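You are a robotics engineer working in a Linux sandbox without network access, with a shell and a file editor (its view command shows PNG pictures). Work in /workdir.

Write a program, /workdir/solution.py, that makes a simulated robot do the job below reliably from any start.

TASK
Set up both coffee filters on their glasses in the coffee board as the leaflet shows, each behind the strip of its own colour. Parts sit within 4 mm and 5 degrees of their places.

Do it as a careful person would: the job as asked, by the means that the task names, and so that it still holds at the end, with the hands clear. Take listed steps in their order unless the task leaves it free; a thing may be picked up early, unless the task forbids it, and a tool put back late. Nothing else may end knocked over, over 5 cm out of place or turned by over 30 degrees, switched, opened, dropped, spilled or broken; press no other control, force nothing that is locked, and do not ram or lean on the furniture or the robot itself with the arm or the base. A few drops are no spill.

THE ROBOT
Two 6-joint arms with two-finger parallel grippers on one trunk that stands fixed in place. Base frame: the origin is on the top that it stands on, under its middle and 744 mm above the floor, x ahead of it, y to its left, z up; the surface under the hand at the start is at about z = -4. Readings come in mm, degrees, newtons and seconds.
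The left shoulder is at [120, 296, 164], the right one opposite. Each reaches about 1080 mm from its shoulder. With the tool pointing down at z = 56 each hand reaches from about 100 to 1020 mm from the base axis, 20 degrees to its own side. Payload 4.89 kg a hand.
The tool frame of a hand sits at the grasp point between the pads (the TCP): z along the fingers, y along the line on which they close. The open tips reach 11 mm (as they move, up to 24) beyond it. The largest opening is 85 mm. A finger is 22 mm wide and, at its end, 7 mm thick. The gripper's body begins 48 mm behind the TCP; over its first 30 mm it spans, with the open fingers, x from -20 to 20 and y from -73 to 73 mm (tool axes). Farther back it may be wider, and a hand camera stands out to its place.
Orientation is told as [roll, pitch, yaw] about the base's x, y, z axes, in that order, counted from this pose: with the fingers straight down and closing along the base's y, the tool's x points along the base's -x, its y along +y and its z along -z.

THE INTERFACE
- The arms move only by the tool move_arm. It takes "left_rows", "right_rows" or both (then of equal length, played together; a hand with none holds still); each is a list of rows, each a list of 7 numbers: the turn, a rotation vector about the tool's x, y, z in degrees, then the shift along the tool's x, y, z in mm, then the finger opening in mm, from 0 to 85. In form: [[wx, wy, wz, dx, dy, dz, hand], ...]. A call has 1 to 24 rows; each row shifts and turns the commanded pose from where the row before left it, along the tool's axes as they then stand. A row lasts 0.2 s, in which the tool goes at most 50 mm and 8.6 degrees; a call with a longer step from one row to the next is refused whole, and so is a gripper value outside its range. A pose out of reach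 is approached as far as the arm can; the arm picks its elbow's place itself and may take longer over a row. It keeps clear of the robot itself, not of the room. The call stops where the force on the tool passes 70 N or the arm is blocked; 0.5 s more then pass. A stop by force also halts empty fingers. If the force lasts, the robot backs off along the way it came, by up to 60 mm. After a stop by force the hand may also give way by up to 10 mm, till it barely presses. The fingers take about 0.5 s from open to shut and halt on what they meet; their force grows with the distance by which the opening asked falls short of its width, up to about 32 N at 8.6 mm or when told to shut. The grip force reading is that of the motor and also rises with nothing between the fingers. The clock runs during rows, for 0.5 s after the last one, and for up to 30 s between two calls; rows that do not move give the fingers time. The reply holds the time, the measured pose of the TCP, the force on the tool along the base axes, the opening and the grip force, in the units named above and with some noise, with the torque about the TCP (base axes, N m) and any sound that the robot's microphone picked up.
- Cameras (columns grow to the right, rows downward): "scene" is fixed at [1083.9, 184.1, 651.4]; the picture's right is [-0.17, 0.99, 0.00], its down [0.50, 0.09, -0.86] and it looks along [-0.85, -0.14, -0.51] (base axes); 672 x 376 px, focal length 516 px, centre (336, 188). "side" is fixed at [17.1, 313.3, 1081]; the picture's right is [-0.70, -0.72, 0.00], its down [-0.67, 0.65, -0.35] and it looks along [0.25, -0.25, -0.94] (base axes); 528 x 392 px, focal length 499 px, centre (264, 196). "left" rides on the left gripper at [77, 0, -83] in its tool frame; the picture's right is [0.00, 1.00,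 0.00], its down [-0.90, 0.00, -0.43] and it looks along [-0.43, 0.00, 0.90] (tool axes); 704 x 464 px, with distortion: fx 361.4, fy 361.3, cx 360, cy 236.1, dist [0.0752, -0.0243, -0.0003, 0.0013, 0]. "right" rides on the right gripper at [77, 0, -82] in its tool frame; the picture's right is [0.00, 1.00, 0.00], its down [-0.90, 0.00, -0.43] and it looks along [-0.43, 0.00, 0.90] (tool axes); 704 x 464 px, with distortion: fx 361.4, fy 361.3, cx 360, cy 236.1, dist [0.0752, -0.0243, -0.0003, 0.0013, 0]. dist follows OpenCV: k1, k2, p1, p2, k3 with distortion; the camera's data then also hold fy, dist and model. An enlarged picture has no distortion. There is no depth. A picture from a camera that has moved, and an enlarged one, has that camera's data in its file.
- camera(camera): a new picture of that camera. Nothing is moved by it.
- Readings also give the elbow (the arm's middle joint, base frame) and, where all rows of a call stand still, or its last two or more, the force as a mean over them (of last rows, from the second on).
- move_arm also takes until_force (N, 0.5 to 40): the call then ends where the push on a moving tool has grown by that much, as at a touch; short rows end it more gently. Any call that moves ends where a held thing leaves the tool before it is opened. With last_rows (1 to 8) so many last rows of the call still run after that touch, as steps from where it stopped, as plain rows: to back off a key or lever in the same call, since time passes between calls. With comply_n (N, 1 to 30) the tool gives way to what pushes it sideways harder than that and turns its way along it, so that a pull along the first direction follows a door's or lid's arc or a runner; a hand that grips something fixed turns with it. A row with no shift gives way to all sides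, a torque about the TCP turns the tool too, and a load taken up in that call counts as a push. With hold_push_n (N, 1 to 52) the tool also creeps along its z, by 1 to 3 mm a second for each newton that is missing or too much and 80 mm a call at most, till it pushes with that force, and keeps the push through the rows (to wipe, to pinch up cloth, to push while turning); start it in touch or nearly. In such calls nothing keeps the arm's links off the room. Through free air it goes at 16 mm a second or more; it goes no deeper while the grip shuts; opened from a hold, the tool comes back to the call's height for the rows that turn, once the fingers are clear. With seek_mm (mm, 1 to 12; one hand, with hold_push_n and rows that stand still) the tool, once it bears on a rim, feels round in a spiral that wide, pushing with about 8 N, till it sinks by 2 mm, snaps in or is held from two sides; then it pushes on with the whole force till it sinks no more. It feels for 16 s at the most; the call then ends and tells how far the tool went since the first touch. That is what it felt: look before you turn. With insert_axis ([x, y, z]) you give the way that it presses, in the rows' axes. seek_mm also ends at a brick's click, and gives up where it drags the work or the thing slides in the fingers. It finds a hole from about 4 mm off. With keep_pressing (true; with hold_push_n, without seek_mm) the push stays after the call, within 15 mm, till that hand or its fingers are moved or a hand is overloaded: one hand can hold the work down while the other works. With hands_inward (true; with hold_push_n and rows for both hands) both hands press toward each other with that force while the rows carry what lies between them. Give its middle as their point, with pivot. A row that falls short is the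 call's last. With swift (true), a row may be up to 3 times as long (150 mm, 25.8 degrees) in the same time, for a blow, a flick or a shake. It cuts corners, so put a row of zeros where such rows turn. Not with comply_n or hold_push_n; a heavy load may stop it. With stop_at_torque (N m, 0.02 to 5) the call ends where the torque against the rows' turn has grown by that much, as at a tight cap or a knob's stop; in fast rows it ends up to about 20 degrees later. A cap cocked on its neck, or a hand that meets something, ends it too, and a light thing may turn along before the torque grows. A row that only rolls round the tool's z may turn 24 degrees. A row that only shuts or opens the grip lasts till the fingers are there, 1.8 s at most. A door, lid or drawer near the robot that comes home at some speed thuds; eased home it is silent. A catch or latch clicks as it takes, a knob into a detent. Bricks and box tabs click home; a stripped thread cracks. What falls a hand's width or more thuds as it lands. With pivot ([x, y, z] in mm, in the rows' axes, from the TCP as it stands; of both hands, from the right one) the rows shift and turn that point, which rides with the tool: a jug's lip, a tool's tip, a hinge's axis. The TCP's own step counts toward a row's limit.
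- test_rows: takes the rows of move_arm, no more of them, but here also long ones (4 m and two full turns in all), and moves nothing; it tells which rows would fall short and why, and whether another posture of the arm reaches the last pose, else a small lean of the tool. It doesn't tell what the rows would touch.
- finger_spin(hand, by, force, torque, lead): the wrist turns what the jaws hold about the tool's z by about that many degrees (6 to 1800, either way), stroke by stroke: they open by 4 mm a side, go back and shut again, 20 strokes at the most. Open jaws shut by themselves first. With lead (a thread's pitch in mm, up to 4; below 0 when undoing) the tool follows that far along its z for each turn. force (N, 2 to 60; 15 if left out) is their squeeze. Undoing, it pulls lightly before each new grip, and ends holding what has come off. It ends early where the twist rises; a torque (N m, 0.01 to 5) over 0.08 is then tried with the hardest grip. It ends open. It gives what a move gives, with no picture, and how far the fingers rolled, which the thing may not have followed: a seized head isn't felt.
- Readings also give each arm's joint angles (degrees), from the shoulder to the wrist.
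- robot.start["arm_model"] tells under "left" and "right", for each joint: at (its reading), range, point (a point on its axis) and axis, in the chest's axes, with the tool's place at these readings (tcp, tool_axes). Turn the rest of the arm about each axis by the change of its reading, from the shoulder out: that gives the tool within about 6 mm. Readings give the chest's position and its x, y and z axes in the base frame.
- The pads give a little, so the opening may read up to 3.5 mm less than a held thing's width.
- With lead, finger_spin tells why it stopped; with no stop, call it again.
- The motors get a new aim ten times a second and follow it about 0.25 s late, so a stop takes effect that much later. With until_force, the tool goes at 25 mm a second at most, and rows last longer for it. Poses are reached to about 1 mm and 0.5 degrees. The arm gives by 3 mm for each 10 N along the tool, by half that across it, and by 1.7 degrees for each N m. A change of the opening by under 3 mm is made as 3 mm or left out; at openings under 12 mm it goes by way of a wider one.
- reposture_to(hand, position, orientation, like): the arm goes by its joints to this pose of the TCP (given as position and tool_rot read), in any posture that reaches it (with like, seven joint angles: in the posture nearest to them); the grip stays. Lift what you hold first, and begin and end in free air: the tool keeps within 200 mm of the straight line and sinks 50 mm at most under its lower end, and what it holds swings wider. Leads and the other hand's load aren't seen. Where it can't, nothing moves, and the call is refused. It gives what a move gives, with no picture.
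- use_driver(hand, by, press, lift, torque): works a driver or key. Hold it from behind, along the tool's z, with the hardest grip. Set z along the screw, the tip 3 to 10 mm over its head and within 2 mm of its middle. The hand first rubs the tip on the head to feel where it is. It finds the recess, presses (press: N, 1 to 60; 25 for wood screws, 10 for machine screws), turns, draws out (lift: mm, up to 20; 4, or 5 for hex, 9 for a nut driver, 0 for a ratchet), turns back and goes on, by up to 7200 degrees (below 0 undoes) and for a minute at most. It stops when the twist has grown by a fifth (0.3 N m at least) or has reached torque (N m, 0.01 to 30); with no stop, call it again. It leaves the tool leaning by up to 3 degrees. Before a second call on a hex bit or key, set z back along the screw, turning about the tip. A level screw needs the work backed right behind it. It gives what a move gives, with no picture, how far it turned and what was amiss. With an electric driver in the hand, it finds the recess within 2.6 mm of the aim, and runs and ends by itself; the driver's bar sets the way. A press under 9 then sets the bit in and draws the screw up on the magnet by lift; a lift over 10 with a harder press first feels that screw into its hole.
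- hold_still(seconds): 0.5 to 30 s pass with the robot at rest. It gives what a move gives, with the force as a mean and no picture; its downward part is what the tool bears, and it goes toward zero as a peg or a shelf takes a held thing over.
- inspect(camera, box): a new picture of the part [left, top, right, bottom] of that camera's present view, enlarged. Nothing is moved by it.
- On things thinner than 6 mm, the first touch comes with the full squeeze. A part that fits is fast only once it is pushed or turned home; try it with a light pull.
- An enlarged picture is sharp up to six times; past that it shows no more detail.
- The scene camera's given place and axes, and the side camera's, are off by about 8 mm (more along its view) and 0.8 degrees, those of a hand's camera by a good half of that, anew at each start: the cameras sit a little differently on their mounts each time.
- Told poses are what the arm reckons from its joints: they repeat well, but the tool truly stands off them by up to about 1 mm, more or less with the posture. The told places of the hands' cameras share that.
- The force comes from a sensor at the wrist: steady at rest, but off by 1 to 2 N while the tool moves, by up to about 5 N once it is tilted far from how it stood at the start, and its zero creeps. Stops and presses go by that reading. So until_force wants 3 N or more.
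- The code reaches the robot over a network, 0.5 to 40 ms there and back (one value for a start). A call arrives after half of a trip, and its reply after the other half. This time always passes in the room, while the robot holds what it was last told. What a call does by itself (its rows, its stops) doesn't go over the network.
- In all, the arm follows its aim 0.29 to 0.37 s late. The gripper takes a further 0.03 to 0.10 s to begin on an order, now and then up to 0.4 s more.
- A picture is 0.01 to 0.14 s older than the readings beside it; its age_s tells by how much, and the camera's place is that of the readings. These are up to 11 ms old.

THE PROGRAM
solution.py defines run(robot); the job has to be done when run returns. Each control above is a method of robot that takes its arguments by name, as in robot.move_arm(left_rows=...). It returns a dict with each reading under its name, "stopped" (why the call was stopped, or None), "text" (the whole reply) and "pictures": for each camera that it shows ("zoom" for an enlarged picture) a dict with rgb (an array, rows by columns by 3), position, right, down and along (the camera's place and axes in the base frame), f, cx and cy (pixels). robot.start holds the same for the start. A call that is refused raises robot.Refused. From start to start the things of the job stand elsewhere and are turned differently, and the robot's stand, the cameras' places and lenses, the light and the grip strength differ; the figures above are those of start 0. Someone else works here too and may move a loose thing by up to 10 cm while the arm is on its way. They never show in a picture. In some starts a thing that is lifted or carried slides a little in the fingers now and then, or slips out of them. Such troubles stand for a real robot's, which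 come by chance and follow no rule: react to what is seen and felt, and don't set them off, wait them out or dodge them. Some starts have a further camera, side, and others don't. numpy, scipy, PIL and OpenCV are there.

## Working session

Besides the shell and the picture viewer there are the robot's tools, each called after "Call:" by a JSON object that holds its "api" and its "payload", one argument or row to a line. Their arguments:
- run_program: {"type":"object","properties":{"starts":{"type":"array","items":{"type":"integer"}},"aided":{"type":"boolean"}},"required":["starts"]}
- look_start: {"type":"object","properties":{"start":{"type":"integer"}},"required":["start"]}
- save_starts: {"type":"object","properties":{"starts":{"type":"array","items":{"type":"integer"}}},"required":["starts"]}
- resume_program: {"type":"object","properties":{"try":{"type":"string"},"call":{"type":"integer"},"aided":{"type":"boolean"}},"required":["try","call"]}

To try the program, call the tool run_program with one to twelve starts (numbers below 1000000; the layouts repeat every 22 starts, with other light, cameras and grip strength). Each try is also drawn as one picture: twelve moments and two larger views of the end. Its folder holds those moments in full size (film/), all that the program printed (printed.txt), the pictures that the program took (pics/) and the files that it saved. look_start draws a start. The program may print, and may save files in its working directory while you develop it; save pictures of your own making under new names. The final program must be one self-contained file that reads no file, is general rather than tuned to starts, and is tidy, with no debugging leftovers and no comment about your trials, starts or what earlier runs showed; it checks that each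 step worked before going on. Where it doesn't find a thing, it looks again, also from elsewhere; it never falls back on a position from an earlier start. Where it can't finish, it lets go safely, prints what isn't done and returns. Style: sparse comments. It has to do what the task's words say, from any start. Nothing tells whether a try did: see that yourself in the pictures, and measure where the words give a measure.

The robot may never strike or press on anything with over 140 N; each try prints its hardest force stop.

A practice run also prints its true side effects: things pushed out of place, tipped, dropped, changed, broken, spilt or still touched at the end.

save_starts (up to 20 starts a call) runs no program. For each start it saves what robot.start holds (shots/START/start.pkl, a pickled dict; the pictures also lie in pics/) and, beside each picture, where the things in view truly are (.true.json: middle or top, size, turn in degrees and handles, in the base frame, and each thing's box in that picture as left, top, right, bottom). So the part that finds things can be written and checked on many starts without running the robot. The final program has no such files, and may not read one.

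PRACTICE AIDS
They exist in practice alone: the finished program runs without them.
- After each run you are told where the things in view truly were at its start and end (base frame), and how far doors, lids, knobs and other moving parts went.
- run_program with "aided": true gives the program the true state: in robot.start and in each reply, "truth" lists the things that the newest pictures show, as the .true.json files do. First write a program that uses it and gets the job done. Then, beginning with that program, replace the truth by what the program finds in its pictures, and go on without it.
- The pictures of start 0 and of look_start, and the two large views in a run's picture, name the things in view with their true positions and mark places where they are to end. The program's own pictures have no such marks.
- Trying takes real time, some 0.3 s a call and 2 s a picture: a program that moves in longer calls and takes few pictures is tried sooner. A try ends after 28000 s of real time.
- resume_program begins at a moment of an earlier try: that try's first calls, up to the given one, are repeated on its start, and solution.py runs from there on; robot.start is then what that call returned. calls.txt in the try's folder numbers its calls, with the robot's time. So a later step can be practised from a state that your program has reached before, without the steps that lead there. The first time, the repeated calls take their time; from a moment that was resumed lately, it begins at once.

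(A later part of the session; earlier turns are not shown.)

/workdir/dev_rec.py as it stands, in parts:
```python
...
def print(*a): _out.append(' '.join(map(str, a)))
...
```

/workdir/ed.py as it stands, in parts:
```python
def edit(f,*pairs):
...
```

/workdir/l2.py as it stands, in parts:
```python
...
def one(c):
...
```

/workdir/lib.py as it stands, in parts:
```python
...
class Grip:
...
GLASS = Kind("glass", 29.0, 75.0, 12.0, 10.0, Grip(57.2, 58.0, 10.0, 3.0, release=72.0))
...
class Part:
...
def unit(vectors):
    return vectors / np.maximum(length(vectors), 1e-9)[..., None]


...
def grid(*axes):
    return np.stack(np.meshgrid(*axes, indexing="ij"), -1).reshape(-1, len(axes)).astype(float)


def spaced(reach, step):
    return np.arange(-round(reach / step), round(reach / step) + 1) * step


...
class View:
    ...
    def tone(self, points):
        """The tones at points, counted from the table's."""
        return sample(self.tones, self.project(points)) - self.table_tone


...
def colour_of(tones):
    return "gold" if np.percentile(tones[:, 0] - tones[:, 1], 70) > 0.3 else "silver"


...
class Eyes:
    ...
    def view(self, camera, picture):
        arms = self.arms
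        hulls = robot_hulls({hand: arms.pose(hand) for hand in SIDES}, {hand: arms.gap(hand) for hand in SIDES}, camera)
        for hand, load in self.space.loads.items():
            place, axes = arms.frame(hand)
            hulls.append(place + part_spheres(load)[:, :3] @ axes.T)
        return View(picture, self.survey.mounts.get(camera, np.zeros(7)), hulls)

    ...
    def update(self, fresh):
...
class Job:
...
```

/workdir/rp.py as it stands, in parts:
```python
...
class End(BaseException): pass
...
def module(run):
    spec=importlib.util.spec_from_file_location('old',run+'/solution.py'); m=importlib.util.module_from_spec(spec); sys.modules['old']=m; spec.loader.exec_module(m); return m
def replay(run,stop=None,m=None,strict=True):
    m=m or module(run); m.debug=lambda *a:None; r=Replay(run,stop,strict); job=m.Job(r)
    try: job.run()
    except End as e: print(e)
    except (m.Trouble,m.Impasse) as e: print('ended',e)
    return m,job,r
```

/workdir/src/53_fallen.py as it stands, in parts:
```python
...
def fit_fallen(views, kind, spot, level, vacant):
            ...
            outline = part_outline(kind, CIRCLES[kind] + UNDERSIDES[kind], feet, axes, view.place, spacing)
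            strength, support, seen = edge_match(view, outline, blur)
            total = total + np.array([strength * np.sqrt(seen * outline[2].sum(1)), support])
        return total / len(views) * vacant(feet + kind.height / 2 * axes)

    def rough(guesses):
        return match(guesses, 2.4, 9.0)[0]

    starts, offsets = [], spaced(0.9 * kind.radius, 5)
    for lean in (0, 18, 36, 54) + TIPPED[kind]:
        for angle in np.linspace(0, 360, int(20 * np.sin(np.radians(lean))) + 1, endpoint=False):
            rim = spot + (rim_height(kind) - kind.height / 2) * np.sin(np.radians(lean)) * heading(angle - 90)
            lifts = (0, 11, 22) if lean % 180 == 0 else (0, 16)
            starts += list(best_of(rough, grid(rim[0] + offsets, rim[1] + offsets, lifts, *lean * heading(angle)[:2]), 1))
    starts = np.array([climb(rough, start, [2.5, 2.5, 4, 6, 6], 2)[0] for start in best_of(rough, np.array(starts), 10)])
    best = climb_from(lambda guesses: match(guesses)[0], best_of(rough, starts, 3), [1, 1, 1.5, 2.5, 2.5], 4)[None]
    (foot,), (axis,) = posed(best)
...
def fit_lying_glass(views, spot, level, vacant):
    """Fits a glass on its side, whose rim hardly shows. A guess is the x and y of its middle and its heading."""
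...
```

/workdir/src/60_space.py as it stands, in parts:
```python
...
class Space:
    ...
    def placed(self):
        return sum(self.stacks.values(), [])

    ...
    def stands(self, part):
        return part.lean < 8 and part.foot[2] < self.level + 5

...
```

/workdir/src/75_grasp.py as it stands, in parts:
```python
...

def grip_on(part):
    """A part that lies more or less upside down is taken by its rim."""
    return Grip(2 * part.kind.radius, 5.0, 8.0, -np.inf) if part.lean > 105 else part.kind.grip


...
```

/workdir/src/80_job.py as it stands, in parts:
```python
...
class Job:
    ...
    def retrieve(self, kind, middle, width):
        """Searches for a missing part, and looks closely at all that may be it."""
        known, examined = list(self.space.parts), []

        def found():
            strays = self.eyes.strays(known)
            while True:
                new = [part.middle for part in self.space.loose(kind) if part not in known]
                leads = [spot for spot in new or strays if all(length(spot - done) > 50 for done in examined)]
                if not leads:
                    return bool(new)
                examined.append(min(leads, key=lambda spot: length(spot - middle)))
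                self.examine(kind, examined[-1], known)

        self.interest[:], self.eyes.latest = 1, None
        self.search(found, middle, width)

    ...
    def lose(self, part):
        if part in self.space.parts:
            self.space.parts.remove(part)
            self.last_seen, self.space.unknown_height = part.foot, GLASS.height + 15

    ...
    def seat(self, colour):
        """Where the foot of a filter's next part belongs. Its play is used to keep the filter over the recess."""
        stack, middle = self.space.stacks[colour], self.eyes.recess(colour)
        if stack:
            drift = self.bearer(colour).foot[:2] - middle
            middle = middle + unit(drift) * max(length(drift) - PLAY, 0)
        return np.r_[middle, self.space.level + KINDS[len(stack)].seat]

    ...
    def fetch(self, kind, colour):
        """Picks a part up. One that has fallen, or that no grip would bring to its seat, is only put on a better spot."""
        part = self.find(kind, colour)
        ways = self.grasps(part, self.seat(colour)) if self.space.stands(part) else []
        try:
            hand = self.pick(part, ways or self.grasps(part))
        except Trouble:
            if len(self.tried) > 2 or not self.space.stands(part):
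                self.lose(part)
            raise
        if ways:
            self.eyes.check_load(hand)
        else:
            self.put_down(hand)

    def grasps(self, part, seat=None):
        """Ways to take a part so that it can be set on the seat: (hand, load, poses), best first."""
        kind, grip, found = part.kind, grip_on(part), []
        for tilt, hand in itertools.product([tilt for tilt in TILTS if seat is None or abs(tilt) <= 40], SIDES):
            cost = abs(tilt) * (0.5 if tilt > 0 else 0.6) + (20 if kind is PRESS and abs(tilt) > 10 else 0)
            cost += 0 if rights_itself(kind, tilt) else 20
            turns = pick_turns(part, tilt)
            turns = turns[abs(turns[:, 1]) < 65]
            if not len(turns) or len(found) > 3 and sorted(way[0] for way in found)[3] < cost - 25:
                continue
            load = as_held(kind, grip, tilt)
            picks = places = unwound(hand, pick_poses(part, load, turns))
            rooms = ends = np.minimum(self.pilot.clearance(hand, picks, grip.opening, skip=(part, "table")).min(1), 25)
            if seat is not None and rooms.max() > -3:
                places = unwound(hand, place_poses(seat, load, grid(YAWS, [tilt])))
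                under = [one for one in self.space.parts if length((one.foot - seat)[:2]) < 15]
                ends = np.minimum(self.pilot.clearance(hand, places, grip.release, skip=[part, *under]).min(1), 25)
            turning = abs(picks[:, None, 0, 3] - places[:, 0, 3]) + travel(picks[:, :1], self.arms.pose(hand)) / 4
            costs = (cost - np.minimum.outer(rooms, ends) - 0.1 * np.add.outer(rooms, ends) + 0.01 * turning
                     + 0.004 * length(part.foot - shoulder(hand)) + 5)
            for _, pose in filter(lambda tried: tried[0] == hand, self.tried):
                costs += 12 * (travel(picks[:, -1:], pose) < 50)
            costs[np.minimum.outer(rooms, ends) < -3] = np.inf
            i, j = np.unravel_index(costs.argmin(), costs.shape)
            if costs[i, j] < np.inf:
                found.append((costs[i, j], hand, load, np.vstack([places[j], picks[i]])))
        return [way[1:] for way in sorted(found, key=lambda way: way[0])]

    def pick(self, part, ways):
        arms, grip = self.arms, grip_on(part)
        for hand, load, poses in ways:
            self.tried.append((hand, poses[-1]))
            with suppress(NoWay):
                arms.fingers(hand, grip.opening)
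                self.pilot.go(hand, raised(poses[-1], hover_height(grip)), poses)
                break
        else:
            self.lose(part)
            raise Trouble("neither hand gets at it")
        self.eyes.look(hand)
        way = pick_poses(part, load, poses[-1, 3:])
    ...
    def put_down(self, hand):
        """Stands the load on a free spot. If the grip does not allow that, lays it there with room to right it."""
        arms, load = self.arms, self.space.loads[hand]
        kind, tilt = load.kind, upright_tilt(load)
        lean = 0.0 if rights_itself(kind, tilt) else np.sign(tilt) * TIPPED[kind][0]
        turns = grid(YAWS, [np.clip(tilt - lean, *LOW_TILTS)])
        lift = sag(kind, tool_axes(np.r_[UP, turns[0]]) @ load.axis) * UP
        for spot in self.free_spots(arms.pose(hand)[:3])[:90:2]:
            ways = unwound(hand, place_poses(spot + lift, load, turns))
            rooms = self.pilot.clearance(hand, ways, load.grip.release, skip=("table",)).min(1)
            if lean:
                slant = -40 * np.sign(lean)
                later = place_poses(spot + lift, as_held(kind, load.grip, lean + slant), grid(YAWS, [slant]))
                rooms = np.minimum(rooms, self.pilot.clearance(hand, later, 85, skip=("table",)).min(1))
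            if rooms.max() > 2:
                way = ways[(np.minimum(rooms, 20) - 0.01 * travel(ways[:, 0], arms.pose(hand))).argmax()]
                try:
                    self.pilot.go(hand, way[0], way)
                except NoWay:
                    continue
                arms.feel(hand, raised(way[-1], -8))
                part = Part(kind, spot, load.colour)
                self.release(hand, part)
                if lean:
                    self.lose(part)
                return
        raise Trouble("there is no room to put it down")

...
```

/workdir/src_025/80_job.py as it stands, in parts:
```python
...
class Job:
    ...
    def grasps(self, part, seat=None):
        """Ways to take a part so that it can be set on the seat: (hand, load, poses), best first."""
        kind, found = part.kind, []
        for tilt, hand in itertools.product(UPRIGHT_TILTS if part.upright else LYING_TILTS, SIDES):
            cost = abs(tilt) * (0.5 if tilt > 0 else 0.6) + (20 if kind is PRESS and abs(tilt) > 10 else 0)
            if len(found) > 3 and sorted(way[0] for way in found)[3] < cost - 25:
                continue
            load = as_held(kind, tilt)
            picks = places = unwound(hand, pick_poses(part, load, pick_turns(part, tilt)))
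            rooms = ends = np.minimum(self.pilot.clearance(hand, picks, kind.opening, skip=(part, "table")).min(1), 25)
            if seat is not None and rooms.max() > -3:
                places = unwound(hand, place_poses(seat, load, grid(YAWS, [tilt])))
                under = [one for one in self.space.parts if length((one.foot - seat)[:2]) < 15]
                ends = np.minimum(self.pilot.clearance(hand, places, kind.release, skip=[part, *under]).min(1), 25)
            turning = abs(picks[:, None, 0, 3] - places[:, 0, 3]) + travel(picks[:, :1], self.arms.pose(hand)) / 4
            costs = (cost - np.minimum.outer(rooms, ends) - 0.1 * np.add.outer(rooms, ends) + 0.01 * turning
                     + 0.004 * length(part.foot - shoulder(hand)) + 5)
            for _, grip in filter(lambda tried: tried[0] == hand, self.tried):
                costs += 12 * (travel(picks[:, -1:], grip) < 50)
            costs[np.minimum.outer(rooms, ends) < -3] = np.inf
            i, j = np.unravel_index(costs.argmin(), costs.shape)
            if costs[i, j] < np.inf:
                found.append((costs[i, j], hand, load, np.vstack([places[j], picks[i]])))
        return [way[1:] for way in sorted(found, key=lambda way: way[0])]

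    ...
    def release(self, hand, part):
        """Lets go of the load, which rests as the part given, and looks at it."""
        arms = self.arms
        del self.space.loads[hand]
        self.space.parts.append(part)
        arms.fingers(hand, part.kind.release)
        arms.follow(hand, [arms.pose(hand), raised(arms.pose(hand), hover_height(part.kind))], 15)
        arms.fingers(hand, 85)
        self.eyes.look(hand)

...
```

```bash
cd /workdir && cat src/60_space.py src/78_pilot.py; cat rp.py dev_right.py dev_rec.py
```

```text
# ---------------------------------------------------------------- keeping clear

def to_capsules(points, capsules):
    a, b, radii = (np.array(column, float) for column in zip(*capsules))
    along = b - a
    squares = np.sum(along * along, 1)
    reach = points @ along.T - np.sum(a * along, 1)
    t = np.clip(reach / squares, 0, 1)
    to_ends = np.sum(points * points, -1)[..., None] - 2 * points @ a.T + np.sum(a * a, 1)
    return (np.sqrt(np.maximum(to_ends - 2 * t * reach + t * t * squares, 0)) - radii).min(-1)


def to_box(points, frame, half):
    beyond = abs(into_frame(frame, points)) - half
    return length(np.maximum(beyond, 0)) + np.minimum(beyond.max(-1), 0)


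def to_posts(points, posts):
    """Distance to upright cylinders (x, y, top, radius)."""
    x, y, top, radius = np.array(posts).T
    out = np.hypot(points[..., :1] - x, points[..., 1:2] - y) - radius
    over = points[..., 2:] - top
    return (np.hypot(np.maximum(out, 0), np.maximum(over, 0)) + np.minimum(np.maximum(out, over), 0)).min(-1)


def part_spheres(part):
    """Spheres on the outline of a part, in the frame that the part is given in."""
    kind, turn = part.kind, Rotation.align_vectors([part.axis], [UP])[0]
    ring = (kind.radius - 3) * heading(np.arange(0.0, 360, 45))
    heights = (4,) if kind in (PRESS, LID) else np.linspace(4, kind.height - 4, 3)
    centres = part.foot + turn.apply(np.vstack([ring + height * UP for height in heights]))
    return np.c_[centres, np.full(len(centres), 4.0)]


def arm_spheres(hand, poses, gap, load=None):
    """Centres (pose, sphere, xyz), radii and names of the spheres that fill an arm; its links; its joints' slack."""
    links, slack = solve_arm(hand, poses)
    centres, radii, names = [], [], []
    for name, (a, b, radius) in links.items():
        count = 9 if name.endswith("arm") else 4
        centres.append(np.linspace(a, b, count, axis=1))
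        radii += [radius] * count
        names += [name.split()[0]] * count
    spheres = hand_spheres(gap) if load is None else np.vstack([hand_spheres(gap), part_spheres(load)])
    centres.append(poses[:, None, :3] + spheres[:, :3] @ tool_axes(poses).transpose(0, 2, 1))
    names += ["gripper" if radius > 11 else "finger" for radius in spheres[:, 3]]
    return np.concatenate(centres, 1), np.r_[radii, spheres[:, 3]], np.array(names), links, slack


def travel(a, b):
    return length((b - a) * [1, 1, 1, 1.5, 4])


def unwound(hand, poses):
    """The same poses with the yaw counted the way round that the wrist can turn."""
    poses = np.array(poses, float)
    outward = bearing(poses[..., :3] - TOOL_LENGTH * tool_axes(poses)[..., 2] - shoulder(hand)) + 20 * SIDES[hand]
    poses[..., 3] = outward + wrap(poses[..., 3] - outward)
    return poses


class Space:
    """What is known of the room, and how an arm gets through it."""

    def __init__(self):
        self.level = 0.0
        self.walls, self.parts = [], []
        self.bumps = {hand: [] for hand in SIDES}  # poses in which an arm met something
        self.stacks = {"silver": [], "gold": []}
        self.loads = {}  # the part that a hand holds, in its tool's frame
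        self.table = self.table_half = self.board = self.leaflet = None
        self.unknown_height = LEAFLET[2] + 20  # of whatever has not been seen yet
        self.random = np.random.default_rng(0)

    def placed(self):
        return sum(self.stacks.values(), [])

    def loose(self, kind, colour=None):
        return [part for part in self.parts
                if part.kind is kind and part not in self.placed() and (colour is None or part.colour in ("", colour))]

    def stands(self, part):
        return part.lean < 8 and part.foot[2] < self.level + 5

    def weed(self, missed):
        """Of two parts in one spot, forgets the one that the pictures bear out less."""
        def trust(part):
            return part in self.placed(), part not in missed, part.support

        for one, another in itertools.combinations(sorted(self.parts, key=trust), 2):
            clash = length((one.middle - another.middle)[:2]) < 0.5 * (one.kind.radius + another.kind.radius)
            if clash and one in self.loose(one.kind):
                self.parts.remove(one)

    def exposed(self):
        """The parts on the table or in their places whose rims nothing covers."""
        covered = [below for stack in self.stacks.values() for k, below in enumerate(stack)
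                   if any(above.kind is not PRESS for above in stack[k + 1:])]
        return [part for part in self.parts if (self.stands(part) or part in self.placed()) and part not in covered]

    def set_walls(self):
        """The table's end on the reader's left stands against a wall; till the board tells which, both may."""
        ends = [(heading(self.table[3] + 90 * k), self.table_half[k % 2]) for k in range(4)]
        if self.board is None:
            ends = sorted(ends, key=lambda end: -end[1])[:2]
        else:
            ends = [min(ends, key=lambda end: end[0] @ heading(self.board[3]))]
        self.walls = [(normal, normal @ self.table[:3] + half) for normal, half in ends]

    def on_table(self, points):
        """How far points lie inside the table's edges."""
        return (self.table_half - abs(into_frame(self.table, points)[..., :2])).min(-1)

    def to_leaflet(self, points):
        middle = np.r_[from_frame(self.leaflet, LEAFLET * [0, 0.5, 0.5]), self.leaflet[3]]
        before = into_frame(self.leaflet, points) @ [0, -np.cos(LEAFLET_LEAN), np.sin(LEAFLET_LEAN)]
        return np.maximum(to_box(points, middle, LEAFLET * [1, 0.5, 0.5]), before)

    def has_room_for(self, spots):
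        """Whether a part could stand on the table at these spots, the other parts left aside."""
        posts = [POLE_FOOT] + [np.r_[shoulder(hand), 76] for hand in SIDES]
        free = (self.on_table(spots) > -30) & (to_posts(spots, posts) > 5)
        if self.board is not None:
            free &= (to_box(spots, self.board, BOARD) > 8) & (self.to_leaflet(spots + 30 * UP) > -10)
        return free

    def to_things(self, points, skip=()):
        """Distance to all that stands on the table, less the margin that each thing is given."""
        posts = [POLE_FOOT + [0, 0, 4, 4]]
        for part in self.parts:
            if part not in skip:
                spheres = part_spheres(part)
                middle = spheres[:, :2].mean(0)
                top = max(spheres[:, 2].max() + 4, part.foot[2] + part.kind.height * part.axis[2])
                posts.append(np.r_[middle, top + 3, length(spheres[:, :2] - middle).max() + 6])
        room = [to_posts(points, posts), to_box(points, *POLE_BRACKET) - 6]
        room += [to_box(points, np.r_[shoulder(hand)[:2], 0, 0], FOOTPLATE) - 2 for hand in SIDES]
        if self.board is not None and "board" not in skip:
            room.append(to_box(points, self.board, BOARD) - 3)
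        if self.leaflet is not None:
            room.append(self.to_leaflet(points) - 10)
        return np.min(room, 0)

    def clearance(self, hand, poses, gap, load=None, idle=None, skip=()):
        """For each pose, the room left beyond the margins: to walls, to the table's surroundings, to things on
        the table, to the robot and to the joints' limits. idle is the pose of the other hand."""
        poses = np.atleast_2d(poses)
        if len(poses) > 200:
            return np.concatenate([self.clearance(hand, poses[i:i + 200], gap, load, idle, skip)
                                   for i in range(0, len(poses), 200)])
        centres, radii, names, links, slack = arm_spheres(hand, poses, gap, load)
        padded = radii + np.where(names == "finger", 8.0, 22.0)
        to_wall = np.min([offset - centres @ normal for normal, offset in self.walls], 0)
        walls = np.min([(to_wall - radii).min(1) - 20] + [travel(poses, bump) - 70 for bump in self.bumps[hand]], 0)
        capsules = fixed_capsules()[-len(POLE):] + ([] if idle is None else arm_capsules(other(hand), idle))
        robot = [(to_capsules(centres, capsules) - padded).min(1)]

        outer = np.isin(names, ("wrist", "gripper", "finger"))
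        centres, radii, padded, names = centres[:, outer], radii[outer], padded[outer], names[outer]
        # Furniture lines the wall, so near it the hands stay over the table.
        fence = self.on_table(centres) + np.clip(to_wall[:, outer] - 650, 110, 320) - radii
        over = centres[..., 2] - self.level - self.unknown_height - 4 + 1e3 * ("table" in skip) * (names == "finger")
        things = np.minimum(self.to_things(centres, skip), over) - radii - 28 * (names == "wrist")
        robot.append((to_capsules(centres, fixed_capsules()) - padded).min(1))
        for name in ("shoulder", "upper arm", "forearm"):
            a, b, radius = links[name]
            along, offsets = (b - a)[:, None], centres - a[:, None]
            t = np.clip(np.sum(offsets * along, -1) / np.sum(along * along, -1), 0, 1)
            room = length(offsets - t[..., None] * along) - radius - padded
            robot.append(room[:, (names != "wrist") | (name != "forearm")].min(1))
        return np.stack([walls, fence.min(1), things.min(1), np.min(robot, 0), 3 * slack], -1)

    def route(self, hand, start, goal, gap, load=None, idle=None):
        """Poses between which straight moves lead from start to goal."""
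        start, goal = unwound(hand, [start, goal])
        at_start, at_goal = self.clearance(hand, [start, goal], gap, load, idle) - 1.5
        for wanted, slope in ((14.0, 0.1), (3.0, 0.01)):
            def free(a, b):
                poses = np.linspace(a, b, int(travel(a, b) / 12) + 2)
                for some in (poses[len(poses) // 8::max(1, len(poses) // 4)], poses):
                    need = np.minimum(at_start + slope * travel(some, start)[:, None],
                                      at_goal + slope * travel(some, goal)[:, None])
                    if (self.clearance(hand, some, gap, load, idle) < np.minimum(need, wanted)).any():
                        return False
                return True

            path = self.plain_route(start, goal, free) or self.grown_route(hand, start, goal, free)
            if path:
                return path
        raise NoWay(f"the {hand} arm finds no clear way")

    @staticmethod
    def plain_route(start, goal, free):
        """Straight, or up, across and down."""
        if free(start, goal):
            return [start, goal]
        for rise in (0, 25, 55, 90, 140, 200):
            a, b = start.copy(), goal.copy()
            a[2] = b[2] = max(start[2], goal[2]) + rise
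            if free(a, b) and free(start, a) and free(b, goal):
                return [start, a, b, goal]
        return None

    def grown_route(self, hand, start, goal, free):
        """Grows a random tree from each end till they meet, then cuts the corners."""
        trees = [[[start]], [[goal]]]

        def grow(tree, aim, limit):
            branch = tree[int(travel(np.array([b[-1] for b in tree]), aim).argmin())]
            tip = branch[-1] + (aim - branch[-1]) * min(1.0, limit / (travel(branch[-1], aim) + 1e-6))
            if not free(branch[-1], tip):
                return None
            tree.append(branch + [tip])
            return tree[-1]

        for k in range(700):
            if k % 4 < 2:
                near = trees[k % 2][self.random.integers(len(trees[k % 2]))][-1]
                aim = near + self.random.normal([0, 0, 40, 0, 0], [50, 50, 40, 15, 6]) * self.random.uniform(0.3, 2)
            else:
                out, swing, z, roll, tilt = self.random.uniform([200, -140, 150, -140, -40], [700, 140, 600, 140, 40])
                aim = np.r_[shoulder(hand)[:2] + out * heading(swing)[:2], z, swing + roll, tilt]
            branch = grow(trees[k % 2], aim, 150)
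            link = branch and grow(trees[1 - k % 2], branch[-1], np.inf)
            if link:
                path = branch + link[-2::-1]
                path = path[::-1] if k % 2 else path
                short = [0]
                while short[-1] < len(path) - 1:
                    short.append(next((j for j in range(len(path) - 1, short[-1] + 1, -1)
                                       if free(path[short[-1]], path[j])), short[-1] + 1))
                return [path[j] for j in short]
        return None


class Pilot:
    """Takes a hand to a pose by a clear way, with the other arm out of it."""

    def __init__(self, arms, space):
        self.arms, self.space = arms, space

    def clearance(self, hand, poses, gap=None, load=None, skip=()):
        """The room at poses of any shape, the other arm left aside."""
        gap = self.arms.gap(hand) if gap is None else gap
        room = self.space.clearance(hand, poses.reshape(-1, 5), gap, load or self.space.loads.get(hand), skip=skip)
        return room.min(1).reshape(poses.shape[:-1])

    def route(self, hand, goal, idle):
        return self.space.route(hand, self.arms.pose(hand), goal, self.arms.gap(hand), self.space.loads.get(hand), idle)

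    def drive(self, hand, goal, then=()):
        path = self.route(hand, goal, self.arms.pose(other(hand)))
        if not self.arms.reaches(hand, path + [unwound(hand, pose) for pose in then[-1:]]):
            raise NoWay(f"the {hand} arm does not reach {goal[:3].round()}")
        try:
            self.arms.follow(hand, path, 30.0 if hand in self.space.loads else 42.0)
        except Bump as bump:
            self.space.bumps[hand].append(bump.pose)
            if len(self.space.bumps[hand]) > 2:
                raise Impasse(f"the {hand} arm keeps meeting something") from bump
            raise

    def go(self, hand, goal, then=()):
        """then: poses that are to follow, for which room is made as well."""
        path = self.route(hand, goal, None)
        way = np.vstack([np.linspace(a, b, int(travel(a, b) / 70) + 2) for a, b in zip(path, path[1:])])
        self.make_way(hand, np.array([path[0], goal, *then]), way)
        self.drive(hand, goal, then)

    def go_to_first(self, hand, goals):
        for goal in goals[:4]:
            with suppress(NoWay):
                self.go(hand, goal)
                return goal
        raise NoWay(f"the {hand} arm gets to none of the poses that would do")

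    def make_way(self, hand, stops, way):
        idle = other(hand)
        centres, radii, *_ = arm_spheres(hand, np.vstack([stops, way]), 85.0, self.space.loads.get(hand))
        centres, radii = centres[:, radii > 7], radii[radii > 7]

        def merit(pose):
            room = (to_capsules(centres, arm_capsules(idle, pose)) - radii).min(1)
            return min(room[:len(stops)].min(), 70) + 0.3 * np.clip(room.min(), 0, 70)

        here = self.arms.pose(idle)
        present = merit(here)
        if present > 75:
            return
        poses = spread_poses(idle, (330, 430, 540, 680), (330, 470, 600), (20 * SIDES[idle],))
        poses = poses[self.clearance(idle, poses) > 8]
        aside = np.minimum(length(poses[:, :2] - way[len(way) // 2, :2]), 600)
        merits = np.array([merit(pose) for pose in poses])
        order = np.argsort(0.004 * travel(poses, here) - 0.02 * aside - merits)
        for k in order[merits[order] > present + 3][:4]:
            with suppress(NoWay):
                self.drive(idle, poses[k])
                return

    def best(self, hand, poses, extra=0.0, least=3.0):
        """The poses that are clear, the roomiest and nearest first."""
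        poses = unwound(hand, poses)
        room = self.clearance(hand, poses)
        order = np.argsort(0.02 * travel(poses, self.arms.pose(hand)) - np.minimum(room, 20) + extra)
        return poses[order[room[order] > least]]
"""offline replay: python rp.py RUN [lib]"""
import pickle,glob,sys,importlib.util,numpy as np
from pv import load
class End(BaseException): pass
class Replay:
    class Refused(Exception): pass
    def __init__(s,run,stop=None,strict=True):
        s.R=pickle.load(open(run+'/replies.pkl','rb')); s.n=0; s.stop=stop; s.strict=strict
        s.files=iter(sorted(f for f in glob.glob(run+'/pics/*.png') if '/000_' not in f))
        s.start=dict(s.R[0][2]); s.start['pictures']={c:load(f'{run}/pics/000_{c}.png') for c in s.start['pictures']}
    def __getattr__(s,name):
        def call(**kw):
            s.n+=1
            if s.n>=len(s.R) or s.n==s.stop: raise End('stop')
            nm,k,o=s.R[s.n]
            if nm!=name: raise End(f'diverged at {s.n}: {name} for {nm}')
            for key in kw:
                if key.endswith('rows') and s.strict and (key not in k or np.shape(k[key])!=np.shape(kw[key]) or abs(np.array(k[key])-kw[key]).max()>1): raise End(f'diverged at {s.n}')
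            o=dict(o)
            if o.get('pictures'): o['pictures']={c:load(next(s.files)) for c in o['pictures']}
            return o
        return call
def module(run):
    spec=importlib.util.spec_from_file_location('old',run+'/solution.py'); m=importlib.util.module_from_spec(spec); sys.modules['old']=m; spec.loader.exec_module(m); return m
def replay(run,stop=None,m=None,strict=True):
    m=m or module(run); m.debug=lambda *a:None; r=Replay(run,stop,strict); job=m.Job(r)
    try: job.run()
    except End as e: print(e)
    except (m.Trouble,m.Impasse) as e: print('ended',e)
    return m,job,r


def toss_run(self):
    sp, arms, r = self.space, self.arms, self.arms.robot
    self.get_bearings(); rng = np.random.default_rng(int(abs(sp.board[0]) * 1000))
    if rng.random() < 0.4:
        for kind, colour in self.undone()[:int(rng.integers(2, 7))]: self.set_up(kind, colour)
    for it in range(7):
        parts = [p for k in KINDS for p in sp.loose(k) if sp.stands(p)]
        if not parts: break
        w = np.array([{LID: 3, PRESS: 3, PLATE: 1}.get(p.kind, 1.2) for p in parts], float)
        part = parts[rng.choice(len(parts), p=w / w.sum())]; kind = part.kind; self.tried = []
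        mode = rng.choice(['high', 'edge', 'flip'], p=[0.7, 0.3, 0] if kind is not PLATE else [0, 0.7, 0.3])
        if kind in (GLASS, CHAMBER): mode = 'edge'
        global TILTS
        keep = TILTS
        try:
            if mode == 'flip': TILTS = (-40,)
            ways = self.grasps(part); TILTS = keep
            if not ways: continue
            r.tag = 'pick'; hand = self.pick(part, ways); load = sp.loads[hand]; spot = None
            for _ in range(200):
                if mode == 'edge':
                    a = rng.uniform(-1, 1); o = rng.uniform(0.05, 0.6) * kind.radius; s = rng.choice([-1, 1])
                    loc = [a * 120, s * (55 + o), 0] if rng.random() < 0.7 else [s * (125 + o), a * 50, 0]
                    if rng.random() < 0.2: loc = [s * 65 + rng.normal(0, 12), rng.normal(0, 12), 0]
                    spot = from_frame(sp.board, loc) + rng.uniform(30, 60 + _) * UP; lean = 0
                else:
                    spot = sp.board[:3] + rng.normal(0, 170, 3) * [1, 1, 0]
                    if sp.on_table(spot) < 150 or sp.to_things(spot + 5 * UP) < 45: continue
                    spot = spot + (rng.uniform(100, 300) if mode == 'high' else kind.radius + 14) * UP
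                    lean = rng.normal(0, 12) if mode == 'high' else 108
                W = unwound(hand, placing(load.foot, spot, grid(YAWS, [upright_tilt(load) + lean])))
                W = W[self.pilot.clearance(hand, W, min(85, kind.grip.width + 12)) > 4]
                if len(W):
                    with suppress(NoWay):
                        self.pilot.go(hand, W[rng.integers(len(W))]); break
            with suppress(Trouble): arms.fingers(hand, min(85, kind.grip.width + 12))
            del sp.loads[hand]; arms.rest(hand, 8); here = arms.pose(hand)
            arms.follow(hand, [here, raised(here, max(10, 130 - here[2]))], 25); arms.fingers(hand, 85); sp.unknown_height = 90.0
            name = 'glass' if kind is GLASS else f'{part.colour} filter {kind.name}'
            self.last_seen = here[:3]; self.tried = []; n0 = r.n; print('TOSS', it, mode, name, 'from', spot.round(), 'call', r.n); r.tag = name
            colour = part.colour or 'gold'; hide = [p for p in sp.loose(kind)]; ok = False
            for k in range(8):
                try:
                    p = self.find(kind, colour)
                    if p in hide: p = ([q for q in sp.loose(kind) if q not in hide] + [None])[0]
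                    if p is None: break
                    if sp.stands(p):
                        if k == 0 or p in self.eyes.sighted: ok = True; break
                        with suppress(NoWay): self.pilot.go_to_first(hand, self.pilot.best(hand, sight_poses(p.foot, 230, grid(YAWS, [0]), 20))); self.eyes.look(hand)
                        if p not in self.eyes.sighted: self.lose(p)
                        continue
                    self.fetch(kind, colour)
                except Trouble as e: print('  trouble', e, r.n); self.recover(keep=False)
                except Impasse as e: print('  impasse', e); break
            T = r.truth if isinstance(r.truth, list) else r.truth['things']
            print('  RESULT', ok, r.n - n0, [(x['centre'], x['tilt']) for x in T if name in x['name']])
            if not ok: return
        except Trouble as e:
            TILTS = keep; print('trouble', e); self.recover(keep=False)
Job.run = toss_run


import pickle, time, traceback
_out = []
def print(*a): _out.append(' '.join(map(str, a)))
debug = print
def light(o): return {k: (list(v) if k == 'pictures' else v) for k, v in o.items()}
class Rec:
    def __init__(s, robot):
        s.r = robot; s.start = robot.start; s.Refused = robot.Refused; s.log = []; s.last = robot.start; s.n = 0; s.replies = [('start', {}, light(robot.start))]
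        s.truth = robot.start.get('truth'); s.tag = ''; s.keep('start', robot.start)
    def keep(s, name, o):
        for c, p in (o.get('pictures') or {}).items():
            s.log.append(dict(n=s.n, cam=c, tag=s.tag, where=[f.name for f in traceback.extract_stack()[-7:-2]], truth=o.get('truth'),
                              reading={k: v for k, v in s.last.items() if k.startswith(('left', 'right', 'time'))}))
    def __getattr__(s, name):
        def call(**kw):
            s.n += 1
            o = getattr(s.r, name)(**kw)
            s.replies.append((name, kw, light(o)))
            if 'left_position' in o and name != 'test_rows': s.last = o
            if o.get('pictures'): s.truth = o.get('truth'); s.keep(name, o)
            odd = [l for l in o['text'].split('\n') if not l.startswith(('left_', 'right_', 'time', 'chest', 'head', 'hardest', 'stops so')) and 'joints allow' not in l and 'mean force' not in l]
            if name == 'move_arm' and odd and ('until_force' not in kw or 'leant' in o['text'] or 'reach' in o['text']) or name == 'test_rows' and 'short' in o['text']: print('  #', s.n, name, str(odd)[:130])
            return o
        return call
def _trace(name):
    f = getattr(Job, name)
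    def g(self, *a):
        if name == 'pick' and not self.space.stands(a[0]): debug('  pick', a[0].middle.round(), a[0].axis.round(2), round(a[0].support, 2), [(h, p[-1, 3:].round().tolist()) for h, _, p in a[1][:1]], self.arms.robot.n)
        if name == 'put_down': debug('  put_down', round(upright_tilt(self.space.loads[a[0]])), self.arms.robot.n)
        return f(self, *a)
    setattr(Job, name, g)
_trace('pick'); _trace('put_down')
_confirm = Job.confirm
def confirm(self, stack):
    part = stack[-1]; _confirm(self, stack)
    if part.support < 0.66: debug('  weak', part.kind.name, round(part.support, 2))
Job.confirm = confirm
plain_run = run
def run(robot):
    r = Rec(robot); t = time.time(); c = time.process_time()
    old = Job.set_up
    def set_up(self, kind, colour):
        r.tag = f'{colour} {kind.name}'; print(r.tag, 'call', r.n, 't', r.last['time']); old(self, kind, colour)
    Job.set_up = set_up
    try: plain_run(r)
    except Exception: print(traceback.format_exc())
    finally:
        Job.set_up = old
        pickle.dump(r.replies, open('replies.pkl', 'wb')); pickle.dump(r.log, open('log.pkl', 'wb')); print('real', round(time.time() - t), 'cpu', round(time.process_time() - c))
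        open('out.txt', 'w').write('\n'.join(_out) + '\n'); _out.clear()
```

```bash
cd /workdir && ls -d runs/028*; grep -v test_rows runs/028*318*/out.txt | tail -22 | cut -c1-200; echo; grep -v test_rows runs/028*323*/out.txt | tail -22 | cut -c1-200; cat k2.py; sed -n 1,200p src/52_detect.py
```

```text
runs/028_start318
runs/028_start319
runs/028_start320
runs/028_start321
runs/028_start322
runs/028_start323
TOSS 0 edge silver filter press from [230.  77.  29.] call 57
  examined [236. 145.  14.] 3 -> [241. 142.   4.] 122 silver 0.53
  pick [241. 142.   4.] [ 0.17  0.83 -0.53] 0.53 [('right', [79.0, 52.0])] 69
  put_down -70 84
  RESULT True 35 [([106.0, 182.0, 7.0], 0)]
TOSS 1 edge silver filter chamber from [236. -11.  49.] call 111
  examined [265. -46.  14.] 3 -> [256. -27.  29.] 38 silver 0.75
  pick [256. -27.  29.] [ 0.61 -0.13  0.79] 0.75 [('left', [-192.0, 12.0])] 127
  put_down 50 139
  RESULT True 36 [([-10.0, -149.0, 19.0], 0)]
TOSS 2 edge silver filter chamber from [218. -99.  29.] call 166
  examined [ 233. -100.   19.] 3 -> [ 229. -100.   38.] 19 gold 0.83
  examined [ 565. -415.   14.] 3 -> [ 574. -431.   16.] 90 silver 0.27
  examined [ 154. -114.   14.] 3 -> [ 134. -100.   19.] 81 gold 0.3
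  examined [ 157. -311.   14.] 3 -> [ 141. -276.   25.] 4 silver 0.18
  examined [181.  11.  14.] 3 -> [168.  37.  26.] 58 gold 0.34
  impasse the chamber of the silver filter is nowhere to be seen
  RESULT False 246 [([228.0, -99.0, 37.0], 19)]
real 836 cpu 205

  put_down -131 243
  examined [130.  60.  20.] 3 -> [119.  69.  42.] 60 silver 0.16
  examined [  54. -693.   20.] 3 -> [  22. -672.   25.] 69 silver 0.22
  examined [729. 352.  20.] 3 -> [712. 378.  22.] 111 silver 0.37
  examined [ 823. -599.   20.] 3 -> [ 804. -628.   30.] 83 silver 0.17
  examined [188. 247.  20.] 3 -> [236. 221.  23.] 110 gold 0.24
  examined [ 439. -146.   20.] 3 -> [ 441. -122.   42.] 57 silver 0.1
  examined [ -33. -179.   20.] 3 -> [ -31. -162.   25.] 67 silver 0.32
  examined [166.  97.  20.] 3 -> [160.  92.  25.] 64 gold 0.2
  examined [748. 180.  20.] 3 -> [753. 189.  25.] 73 silver 0.2
  examined [163.  92.  20.] 3 -> [157.  94.  36.] 53 gold 0.24
  examined [ -29. -193.   20.] 3 -> [ -35. -160.   25.] 74 silver 0.26
  examined [ 134. -685.   20.] 3 -> [ 162. -686.   24.] 64 silver 0.29
  examined [ 817. -604.   20.] 3 -> [ 827. -572.   27.] 67 silver 0.39
  examined [739. 230.  20.] 3 -> [737. 242.  24.] 62 silver 0.26
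  examined [  23. -654.   20.] 3 -> [  23. -674.   25.] 69 silver 0.32
  examined [186. 250.  20.] 3 -> [237. 216.  20.] 110 gold 0.26
  examined [757. 181.  20.] 3 -> [753. 177.  25.] 75 silver 0.26
  examined [730. 401.  20.] 3 -> [728. 419.  28.] 66 silver 0.27
  impasse the lid of the gold filter is nowhere to be seen
  RESULT False 445 [([145.0, 82.0, 13.0], 138)]
real 1257 cpu 336
import pickle,glob,numpy as np,cv2
from lib import *
from pv import load
def pictures(run):
    L=pickle.load(open(run+'/log.pkl','rb')); L=[e for e in L if e['n']>0]
    F=sorted((f for f in glob.glob(run+'/pics/*.png') if '/000_' not in f))
    assert len(F)==len(L),(len(F),len(L))
    for e,f in zip(L,F):
        if e['cam'] in SIDES and e['truth']: yield f,e
def view(f,e,mount=np.zeros(7)):
    r=e['reading']; poses={h:unwound(h,np.r_[r[h+'_position'],r[h+'_tool_rot'][2],r[h+'_tool_rot'][1]]) for h in SIDES}
    return View(load(f),mount,robot_hulls(poses,{h:r[h+'_finger_gap'] for h in SIDES},e['cam']))
def things(e): return e['truth'] if isinstance(e['truth'],list) else e['truth']['things']
def crop(v,c,half=50,size=200):
    u=v.project(c); h=max(4,int(half*v.scale(c)))
    return cv2.resize(cv2.getRectSubPix(np.ascontiguousarray(v.rgb[...,::-1]),(2*h,2*h),tuple(map(float,u))),(size,size),interpolation=cv2.INTER_CUBIC),u,size/2/h
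def sheet(T,cols=7):
    while len(T)%cols: T.append(T[0]*0)
    cv2.imwrite('v/a.png',np.vstack([np.hstack(T[i:i+cols]) for i in range(0,len(T),cols)]))
if __name__=='__main__':
    T=[]
    for run in sorted(glob.glob('runs/026_*')):
        last={}
        for f,e in pictures(run):
            if e['tag'].startswith('toss'): last[e['tag']]=f,e
        for tag,(f,e) in last.items():
            v=view(f,e); c=[t for t in things(e) if tag.split('|')[-1] in t['name'] and t['tilt']>3 and not 80<t['tilt']<90 and v.sees(np.array(t['centre']))]
            if c:
                im=crop(v,np.array(c[0]['centre']))[0]; cv2.putText(im,f"{run[-3:]}.{tag.split('|')[1]} t{c[0]['tilt']}",(3,14),0,.5,(0,255,255)); T.append((c[0]['name'].split()[-1],c[0]['tilt'],im))
    sheet([t[2] for t in sorted(T,key=lambda t:t[:2])])


def find_rings(view, level):
    """Where a picture shows a ring like the rim of a part that stands at this level: (kind, foot) pairs."""
    eye, size = view.place, 800
    height = eye[2] - level
    step = height / 330
    offsets = (np.arange(0, size, 8) + 3.5 - size / 2) * step
    coarse = view.project(grid(eye[0] + offsets, eye[1] + offsets, [level])).reshape(size // 8, -1, 2)
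    trace, cosine, sine = cv2.split(edge_tensor(sample(view.contrasts, cv2.resize(coarse, (size, size))), 0.9))
    for kind in KINDS:
        radius, rim, _ = CIRCLES[kind][0]
        if height < rim + 70:
            continue
        pitch = step * (height - rim) / height
        span = int(radius / pitch) + 3
        rows, columns = np.mgrid[-span:span + 1, -span:span + 1]
        ring = np.exp(-(np.hypot(rows, columns) - radius / pitch) ** 2 / 1.5)
        ring = ring / ring.sum() * np.exp(2j * np.arctan2(rows, columns))
        score = sum(cv2.filter2D(term / (trace + FAINT ** 2), -1, kernel)
                    for term, kernel in ((cosine, ring.real), (sine, ring.imag)))
        for cell in np.argwhere((score > 0.3) & (score == cv2.dilate(score, np.ones((span, span))))):
            yield kind, np.r_[eye[:2] + (cell - size / 2) * pitch, level]


def ring_tones(view, foot, radii, height):
    """The tones that are to be seen on circles round an upright part's axis."""
    points = foot + np.multiply.outer(radii, COMPASS).reshape(-1, 3) + height * UP
    seen = view.sees(points)
    return view.tone(points[seen] if seen.any() else points)


def metal_tones(view, kind, foot):
    radii, height = {PLATE: ((14, 22, 33), 14), CHAMBER: ((25.3, 26.2), 54.5), PRESS: ((11, 15, 19), 3),
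                     LID: ((16, 21, 26), 10)}[kind]
    return ring_tones(view, foot, radii, height)


def colour_of(tones):
    return "gold" if np.percentile(tones[:, 0] - tones[:, 1], 70) > 0.3 else "silver"


def looks_like(view, kind, foot):
    """A glass has a dark rim, a chamber a dark inside and a lid a dark knob; plates and presses are all metal."""
    def brightness(radii, height, share=50):
        return np.percentile(ring_tones(view, foot, radii, height)[:, 2], share)

    if kind is GLASS:
        inner, *rim, outer = view.tone(foot + np.multiply.outer([23, 27, 28.5, 32], COMPASS) + 74.5 * UP)[..., 2]
        red, blue, bright = np.median(ring_tones(view, foot, (6, 14, 20), 74.5), 0)
        return (np.median(np.minimum(inner, outer) - np.minimum(*rim)) > 0.1 and bright > -0.8
                and np.hypot(red, blue) < 0.16)
    metal = metal_tones(view, kind, foot)
    dull = np.percentile(metal[:, 2], 25)
    if kind is CHAMBER:
        return brightness((4, 10, 15, 20), 52, 80) < min(-0.8, dull - 0.5)
    if is_table(metal).mean() > 0.4 or dull < -1.4 or is_table(ring_tones(view, foot, [kind.radius + 8], 5)).mean() < 0.2:
        return False
    return (brightness((2, 4.5), kind.height - 4) < dull - 0.2) == (kind is LID)


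def in_view(view, part):
    """The share of an upright part's rim that a picture takes in."""
    return view.sees(rim_of(part) + part.kind.radius * COMPASS).mean() * (unit(view.place - rim_of(part))[2] > 0.35)


def overlap(view, one, another):
    apart = length(np.cross(rim_of(another) - rim_of(one), unit(view.place - rim_of(one))))
    return apart < 0.6 * (one.kind.radius + another.kind.radius)


def find_parts(view, level, allowed):
    """The parts that a picture shows standing at this level, at places that are allowed."""
    found = []
    for kind, foot in find_rings(view, level):
        if in_view(view, Part(kind, foot)) > 0.55 and allowed(Part(kind, foot)) and looks_like(view, kind, foot):
            part = fit_part(view, kind, foot, 2.5)
            if part.support > 0.55 and looks_like(view, kind, part.foot):
                part.colour = "" if kind is GLASS else colour_of(metal_tones(view, kind, part.foot))
                found.append(part)
    return [part for part in found if not any(one.support > part.support and overlap(view, one, part) for one in found)]
```

```bash
cd /workdir && grep -v test_rows runs/028*323*/out.txt | head -24 | cut -c1-160; cat > m1.py <<'E'
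from rp import *
m,job,r=replay('runs/028_start323',stop=262)
for p in job.space.parts: print(p.kind.name,p.colour,p.foot.round(),round(p.lean),round(p.support,2))
T=[o for n,k,o in r.R[:262] if o.get('truth')][-1]['truth']
for t in (T if isinstance(T,list) else T['things']): print(t['name'],t.get('centre'),t.get('tilt'))
E
OMP_NUM_THREADS=1 timeout 550 python m1.py
```

```text
silver glass call 33 t 52.4
  insert right [30. -0.] 7.6
  insert right [30. -0.] 0.0
gold glass call 63 t 88.1
  insert right [-20.   0.] -0.0
  # 108 move_arm ['heard: thud']
TOSS 0 high silver filter press from [ 481. -315.  245.] call 111
  examined [ 478. -284.   14.] 3 -> [ 477. -284.   16.] 1 silver 0.82
  RESULT True 12 [([477.0, -284.0, 13.0], 0)]
TOSS 1 edge silver filter chamber from [367. -71.  31.] call 138
  examined [388. -67.  20.] 3 -> [419. -54.  37.] 66 silver 0.4
  examined [451. -57.  20.] 3 -> [422. -60.  25.] 88 silver 0.6
  pick [422. -60.  25.] [0.98 0.17 0.03] 0.6 [('right', [190.0, -8.0])] 161
  put_down 80 172
  RESULT True 49 [([140.0, -67.0, 25.0], 0)]
  # 205 move_arm ['heard: thud']
TOSS 2 high gold filter lid from [105. 122. 171.] call 208
  examined [ 90. 120.  20.] 3 -> [ 79. 118.  10.] 177 gold 0.82
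  pick [ 79. 118.  10.] [-0.01  0.04 -1.  ] 0.82 [('right', [-70.0, -40.0])] 228
  put_down -131 243
  examined [130.  60.  20.] 3 -> [119.  69.  42.] 60 silver 0.16
  examined [  54. -693.   20.] 3 -> [  22. -672.   25.] 69 silver 0.22
  examined [729. 352.  20.] 3 -> [712. 378.  22.] 111 silver 0.37
  examined [ 823. -599.   20.] 3 -> [ 804. -628.   30.] 83 silver 0.17Traceback (most recent call last):
  File "/workdir/m1.py", line 2, in <module>
    m,job,r=replay('runs/028_start323',stop=262)
            ~~~~~~^^^^^^^^^^^^^^^^^^^^^^^^^^^^^^
  File "/workdir/rp.py", line 27, in replay
    try: job.run()
         ~~~~~~~^^
  File "/workdir/runs/028_start323/solution.py", line 2138, in toss_run
    T = r.truth if isinstance(r.truth, list) else r.truth['things']
                                                  ~~~~~~~^^^^^^^^^^
TypeError: 'function' object is not subscriptable
```

```bash
cd /workdir && sed -i 's/s.n=0; s.stop=stop;/s.n=0; s.truth=[]; s.stop=stop;/' rp.py && OMP_NUM_THREADS=1 timeout 550 python m1.py
```

```text
stop
plate silver [ 314. -370.   -2.] 0 0.93
chamber gold [ 219. -249.   -2.] 0 0.91
press gold [ 425. -147.   -2.] 0 0.97
plate gold [267. 219.  -2.] 0 0.94
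lid silver [425. 276.  -2.] 0 0.93
glass  [292.  11.  10.] 0 0.87
glass  [ 306. -118.   10.] 0 0.85
press silver [ 478. -285.   -2.] 0 0.9
chamber silver [140. -67.  -2.] 0 0.96
press gold [146.  80.  -2.] 0 0.61
coffee glass [291.0, 10.0, 47.0] 0
silver filter plate [313.0, -371.0, 8.0] 0
silver filter chamber [140.0, -67.0, 25.0] 0
silver filter press [477.0, -284.0, 13.0] 0
silver filter lid [424.0, 276.0, 11.0] 0
coffee glass [306.0, -118.0, 47.0] 0
gold filter plate [266.0, 219.0, 8.0] 0
gold filter chamber [218.0, -249.0, 25.0] 0
gold filter press [424.0, -147.0, 13.0] 0
gold filter lid [145.0, 82.0, 13.0] 138
coffee board [299.0, -54.0, 8.0] 0
coffee filter leaflet [600.0, -41.0, 130.0] 0
```

```bash
cd /workdir && cat > e.py <<'E'
from ed import edit
edit('src/53_fallen.py',
("""    if kind is GLASS:
        return part if part.support > 0.5 else fit_lying_glass(views, spot, level, vacant)
    body = part.middle + 0.5 * kind.radius * unit(grid(*[(-1, 0, 1)] * 3))
    return replace(part, colour=colour_of(np.vstack([view.tone(body) for view in views])))
""","""    return fit_lying_glass(views, spot, level, vacant) if kind is GLASS and part.support < 0.5 else part
"""),
("spaced(0.9 * kind.radius, 5)","spaced(max(0.9 * kind.radius, 0.65 * kind.height), 5)"))
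edit('src/75_grasp.py',
('''def grip_on(part):
    """A part that lies more or less upside down is taken by its rim."""
    return Grip(2 * part.kind.radius, 5.0, 8.0, -np.inf) if part.lean > 105 else part.kind.grip
''','''def grips_on(part):
    """The usual grip and one for tight places. A part that lies more or less upside down is taken by its rim."""
    grip = Grip(2 * part.kind.radius, 5.0, 8.0, -np.inf) if part.lean > 105 else part.kind.grip
    return grip, replace(grip, beyond=4.0, opening=min(grip.opening, grip.width + 11))
'''))
edit('src/60_space.py',
('''    def weed(self, missed):''','''    def surplus(self, part):
        """Whether the filters have enough likelier parts of this kind and colour."""
        rivals = [one for one in self.parts if (one.kind, one.colour) == (part.kind, part.colour)
                  and (one in self.placed(), one.support) > (part in self.placed(), part.support)]
        return len(rivals) > (part.kind is GLASS)

    def weed(self, missed):'''))
edit('src/80_job.py',
("known, examined = list(self.space.parts), []","known, examined = [part for part in self.space.parts if part.kind is kind or not self.space.surplus(part)], []"),
("""        ways = self.grasps(part, self.seat(colour)) if self.space.stands(part) else []
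        try:
            hand = self.pick(part, ways or self.grasps(part))
""","""        usual, tight = grips_on(part)
        ways = self.grasps(part, usual, self.seat(colour)) if self.space.stands(part) else []
        try:
            hand = self.pick(part, ways or self.grasps(part, usual) or self.grasps(part, tight))
"""),
("def grasps(self, part, seat=None):","def grasps(self, part, grip, seat=None):"),
("kind, grip, found = part.kind, grip_on(part), []","kind, found = part.kind, []"),
("""        arms, grip = self.arms, grip_on(part)
        for hand, load, poses in ways:
            self.tried.append((hand, poses[-1]))
""","""        arms = self.arms
        for hand, load, poses in ways:
            grip = load.grip
            self.tried.append((hand, poses[-1]))
"""),
("""                if lean:
                    self.lose(part)
""","""                if lean or kind is not GLASS and not part.colour:
                    self.lose(part)
"""))
E
python e.py && ./build.sh && grep -v test_rows runs/028*319*/out.txt | grep -A4 "TOSS 4" | cut -c1-160;  grep -v test_rows runs/028*321*/out.txt | grep -A4 "TOSS 0" | cut -c1-160
```

```text
TOSS 4 edge glass from [133.  66.  46.] call 255
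  examined [ 73. 108.  14.] 3 -> [ 60. 132.  19.] 88  0.72
  pick [ 60. 132.  19.] [-0.36  0.93  0.04] 0.72 [] 269
  trouble neither hand gets at it 269
  examined [ 71. 108.  14.] 3 -> [ 61. 132.  19.] 88  0.71
TOSS 0 edge gold filter chamber from [336. 131.  51.] call 170
  examined [365. 130.  15.] 3 -> [390. 133.  20.] 89 gold 0.66
  pick [390. 133.  20.] [1.   0.02 0.02] 0.66 [] 185
  trouble neither hand gets at it 185
  examined [354. 131.  15.] 3 -> [389. 140.  29.] 54 gold 0.37
```

```bash
cd /workdir && cat > m2.py <<'E'
from rp import *
import lib as L, pickle, sys
run,stop=sys.argv[1],int(sys.argv[2])
m=module(run); S={}
def grasps(self,part,seat=None):
    if self.arms.robot.n>=stop: S['p']=part; raise End('got')
    return old(self,part,seat)
old=m.Job.grasps; m.Job.grasps=grasps
m,job,r=replay(run,m=m)
K={k.name:k for k in L.KINDS}
J=L.Job(r); J.arms.__dict__.update(job.arms.__dict__)
mp={p:L.Part(K[p.kind.name],p.foot,p.colour,p.axis,p.support) for p in job.space.parts}
J.space.__dict__.update(job.space.__dict__); J.space.parts=list(mp.values()); J.space.stacks={c:[mp[p] for p in s] for c,s in job.space.stacks.items()}
J.arms.robot=None; J.arms.reading={k:v for k,v in J.arms.reading.items() if k!='pictures'}
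pickle.dump((J,mp[S['p']]),open(f'case{run[-3:]}.pkl','wb'))
for g in L.grips_on(mp[S['p']]): print(g,[(h,p[-1].round()) for h,_,p in J.grasps(mp[S['p']],g)][:3])
E
(OMP_NUM_THREADS=1 timeout 550 python m2.py runs/028_start319 269 > o1.txt 2>&1 &  OMP_NUM_THREADS=1 timeout 550 python m2.py runs/028_start321 185 > o2.txt 2>&1; wait; cat o1.txt o2.txt)
```

```text
got
Grip(width=57.2, pinch=58.0, beyond=10.0, floor=3.0, opening=85.0, release=72.0) []
Grip(width=57.2, pinch=58.0, beyond=4.0, floor=3.0, opening=68.2, release=72.0) [('right', array([ 49., 160.,  32., -69., -38.])), ('right', array([ 49., 160.,  32., 111.,  38.]))]
got
Grip(width=53.6, pinch=42.0, beyond=10.0, floor=3.0, opening=80.0, release=68.0) []
Grip(width=53.6, pinch=42.0, beyond=4.0, floor=3.0, opening=64.6, release=68.0) []
```

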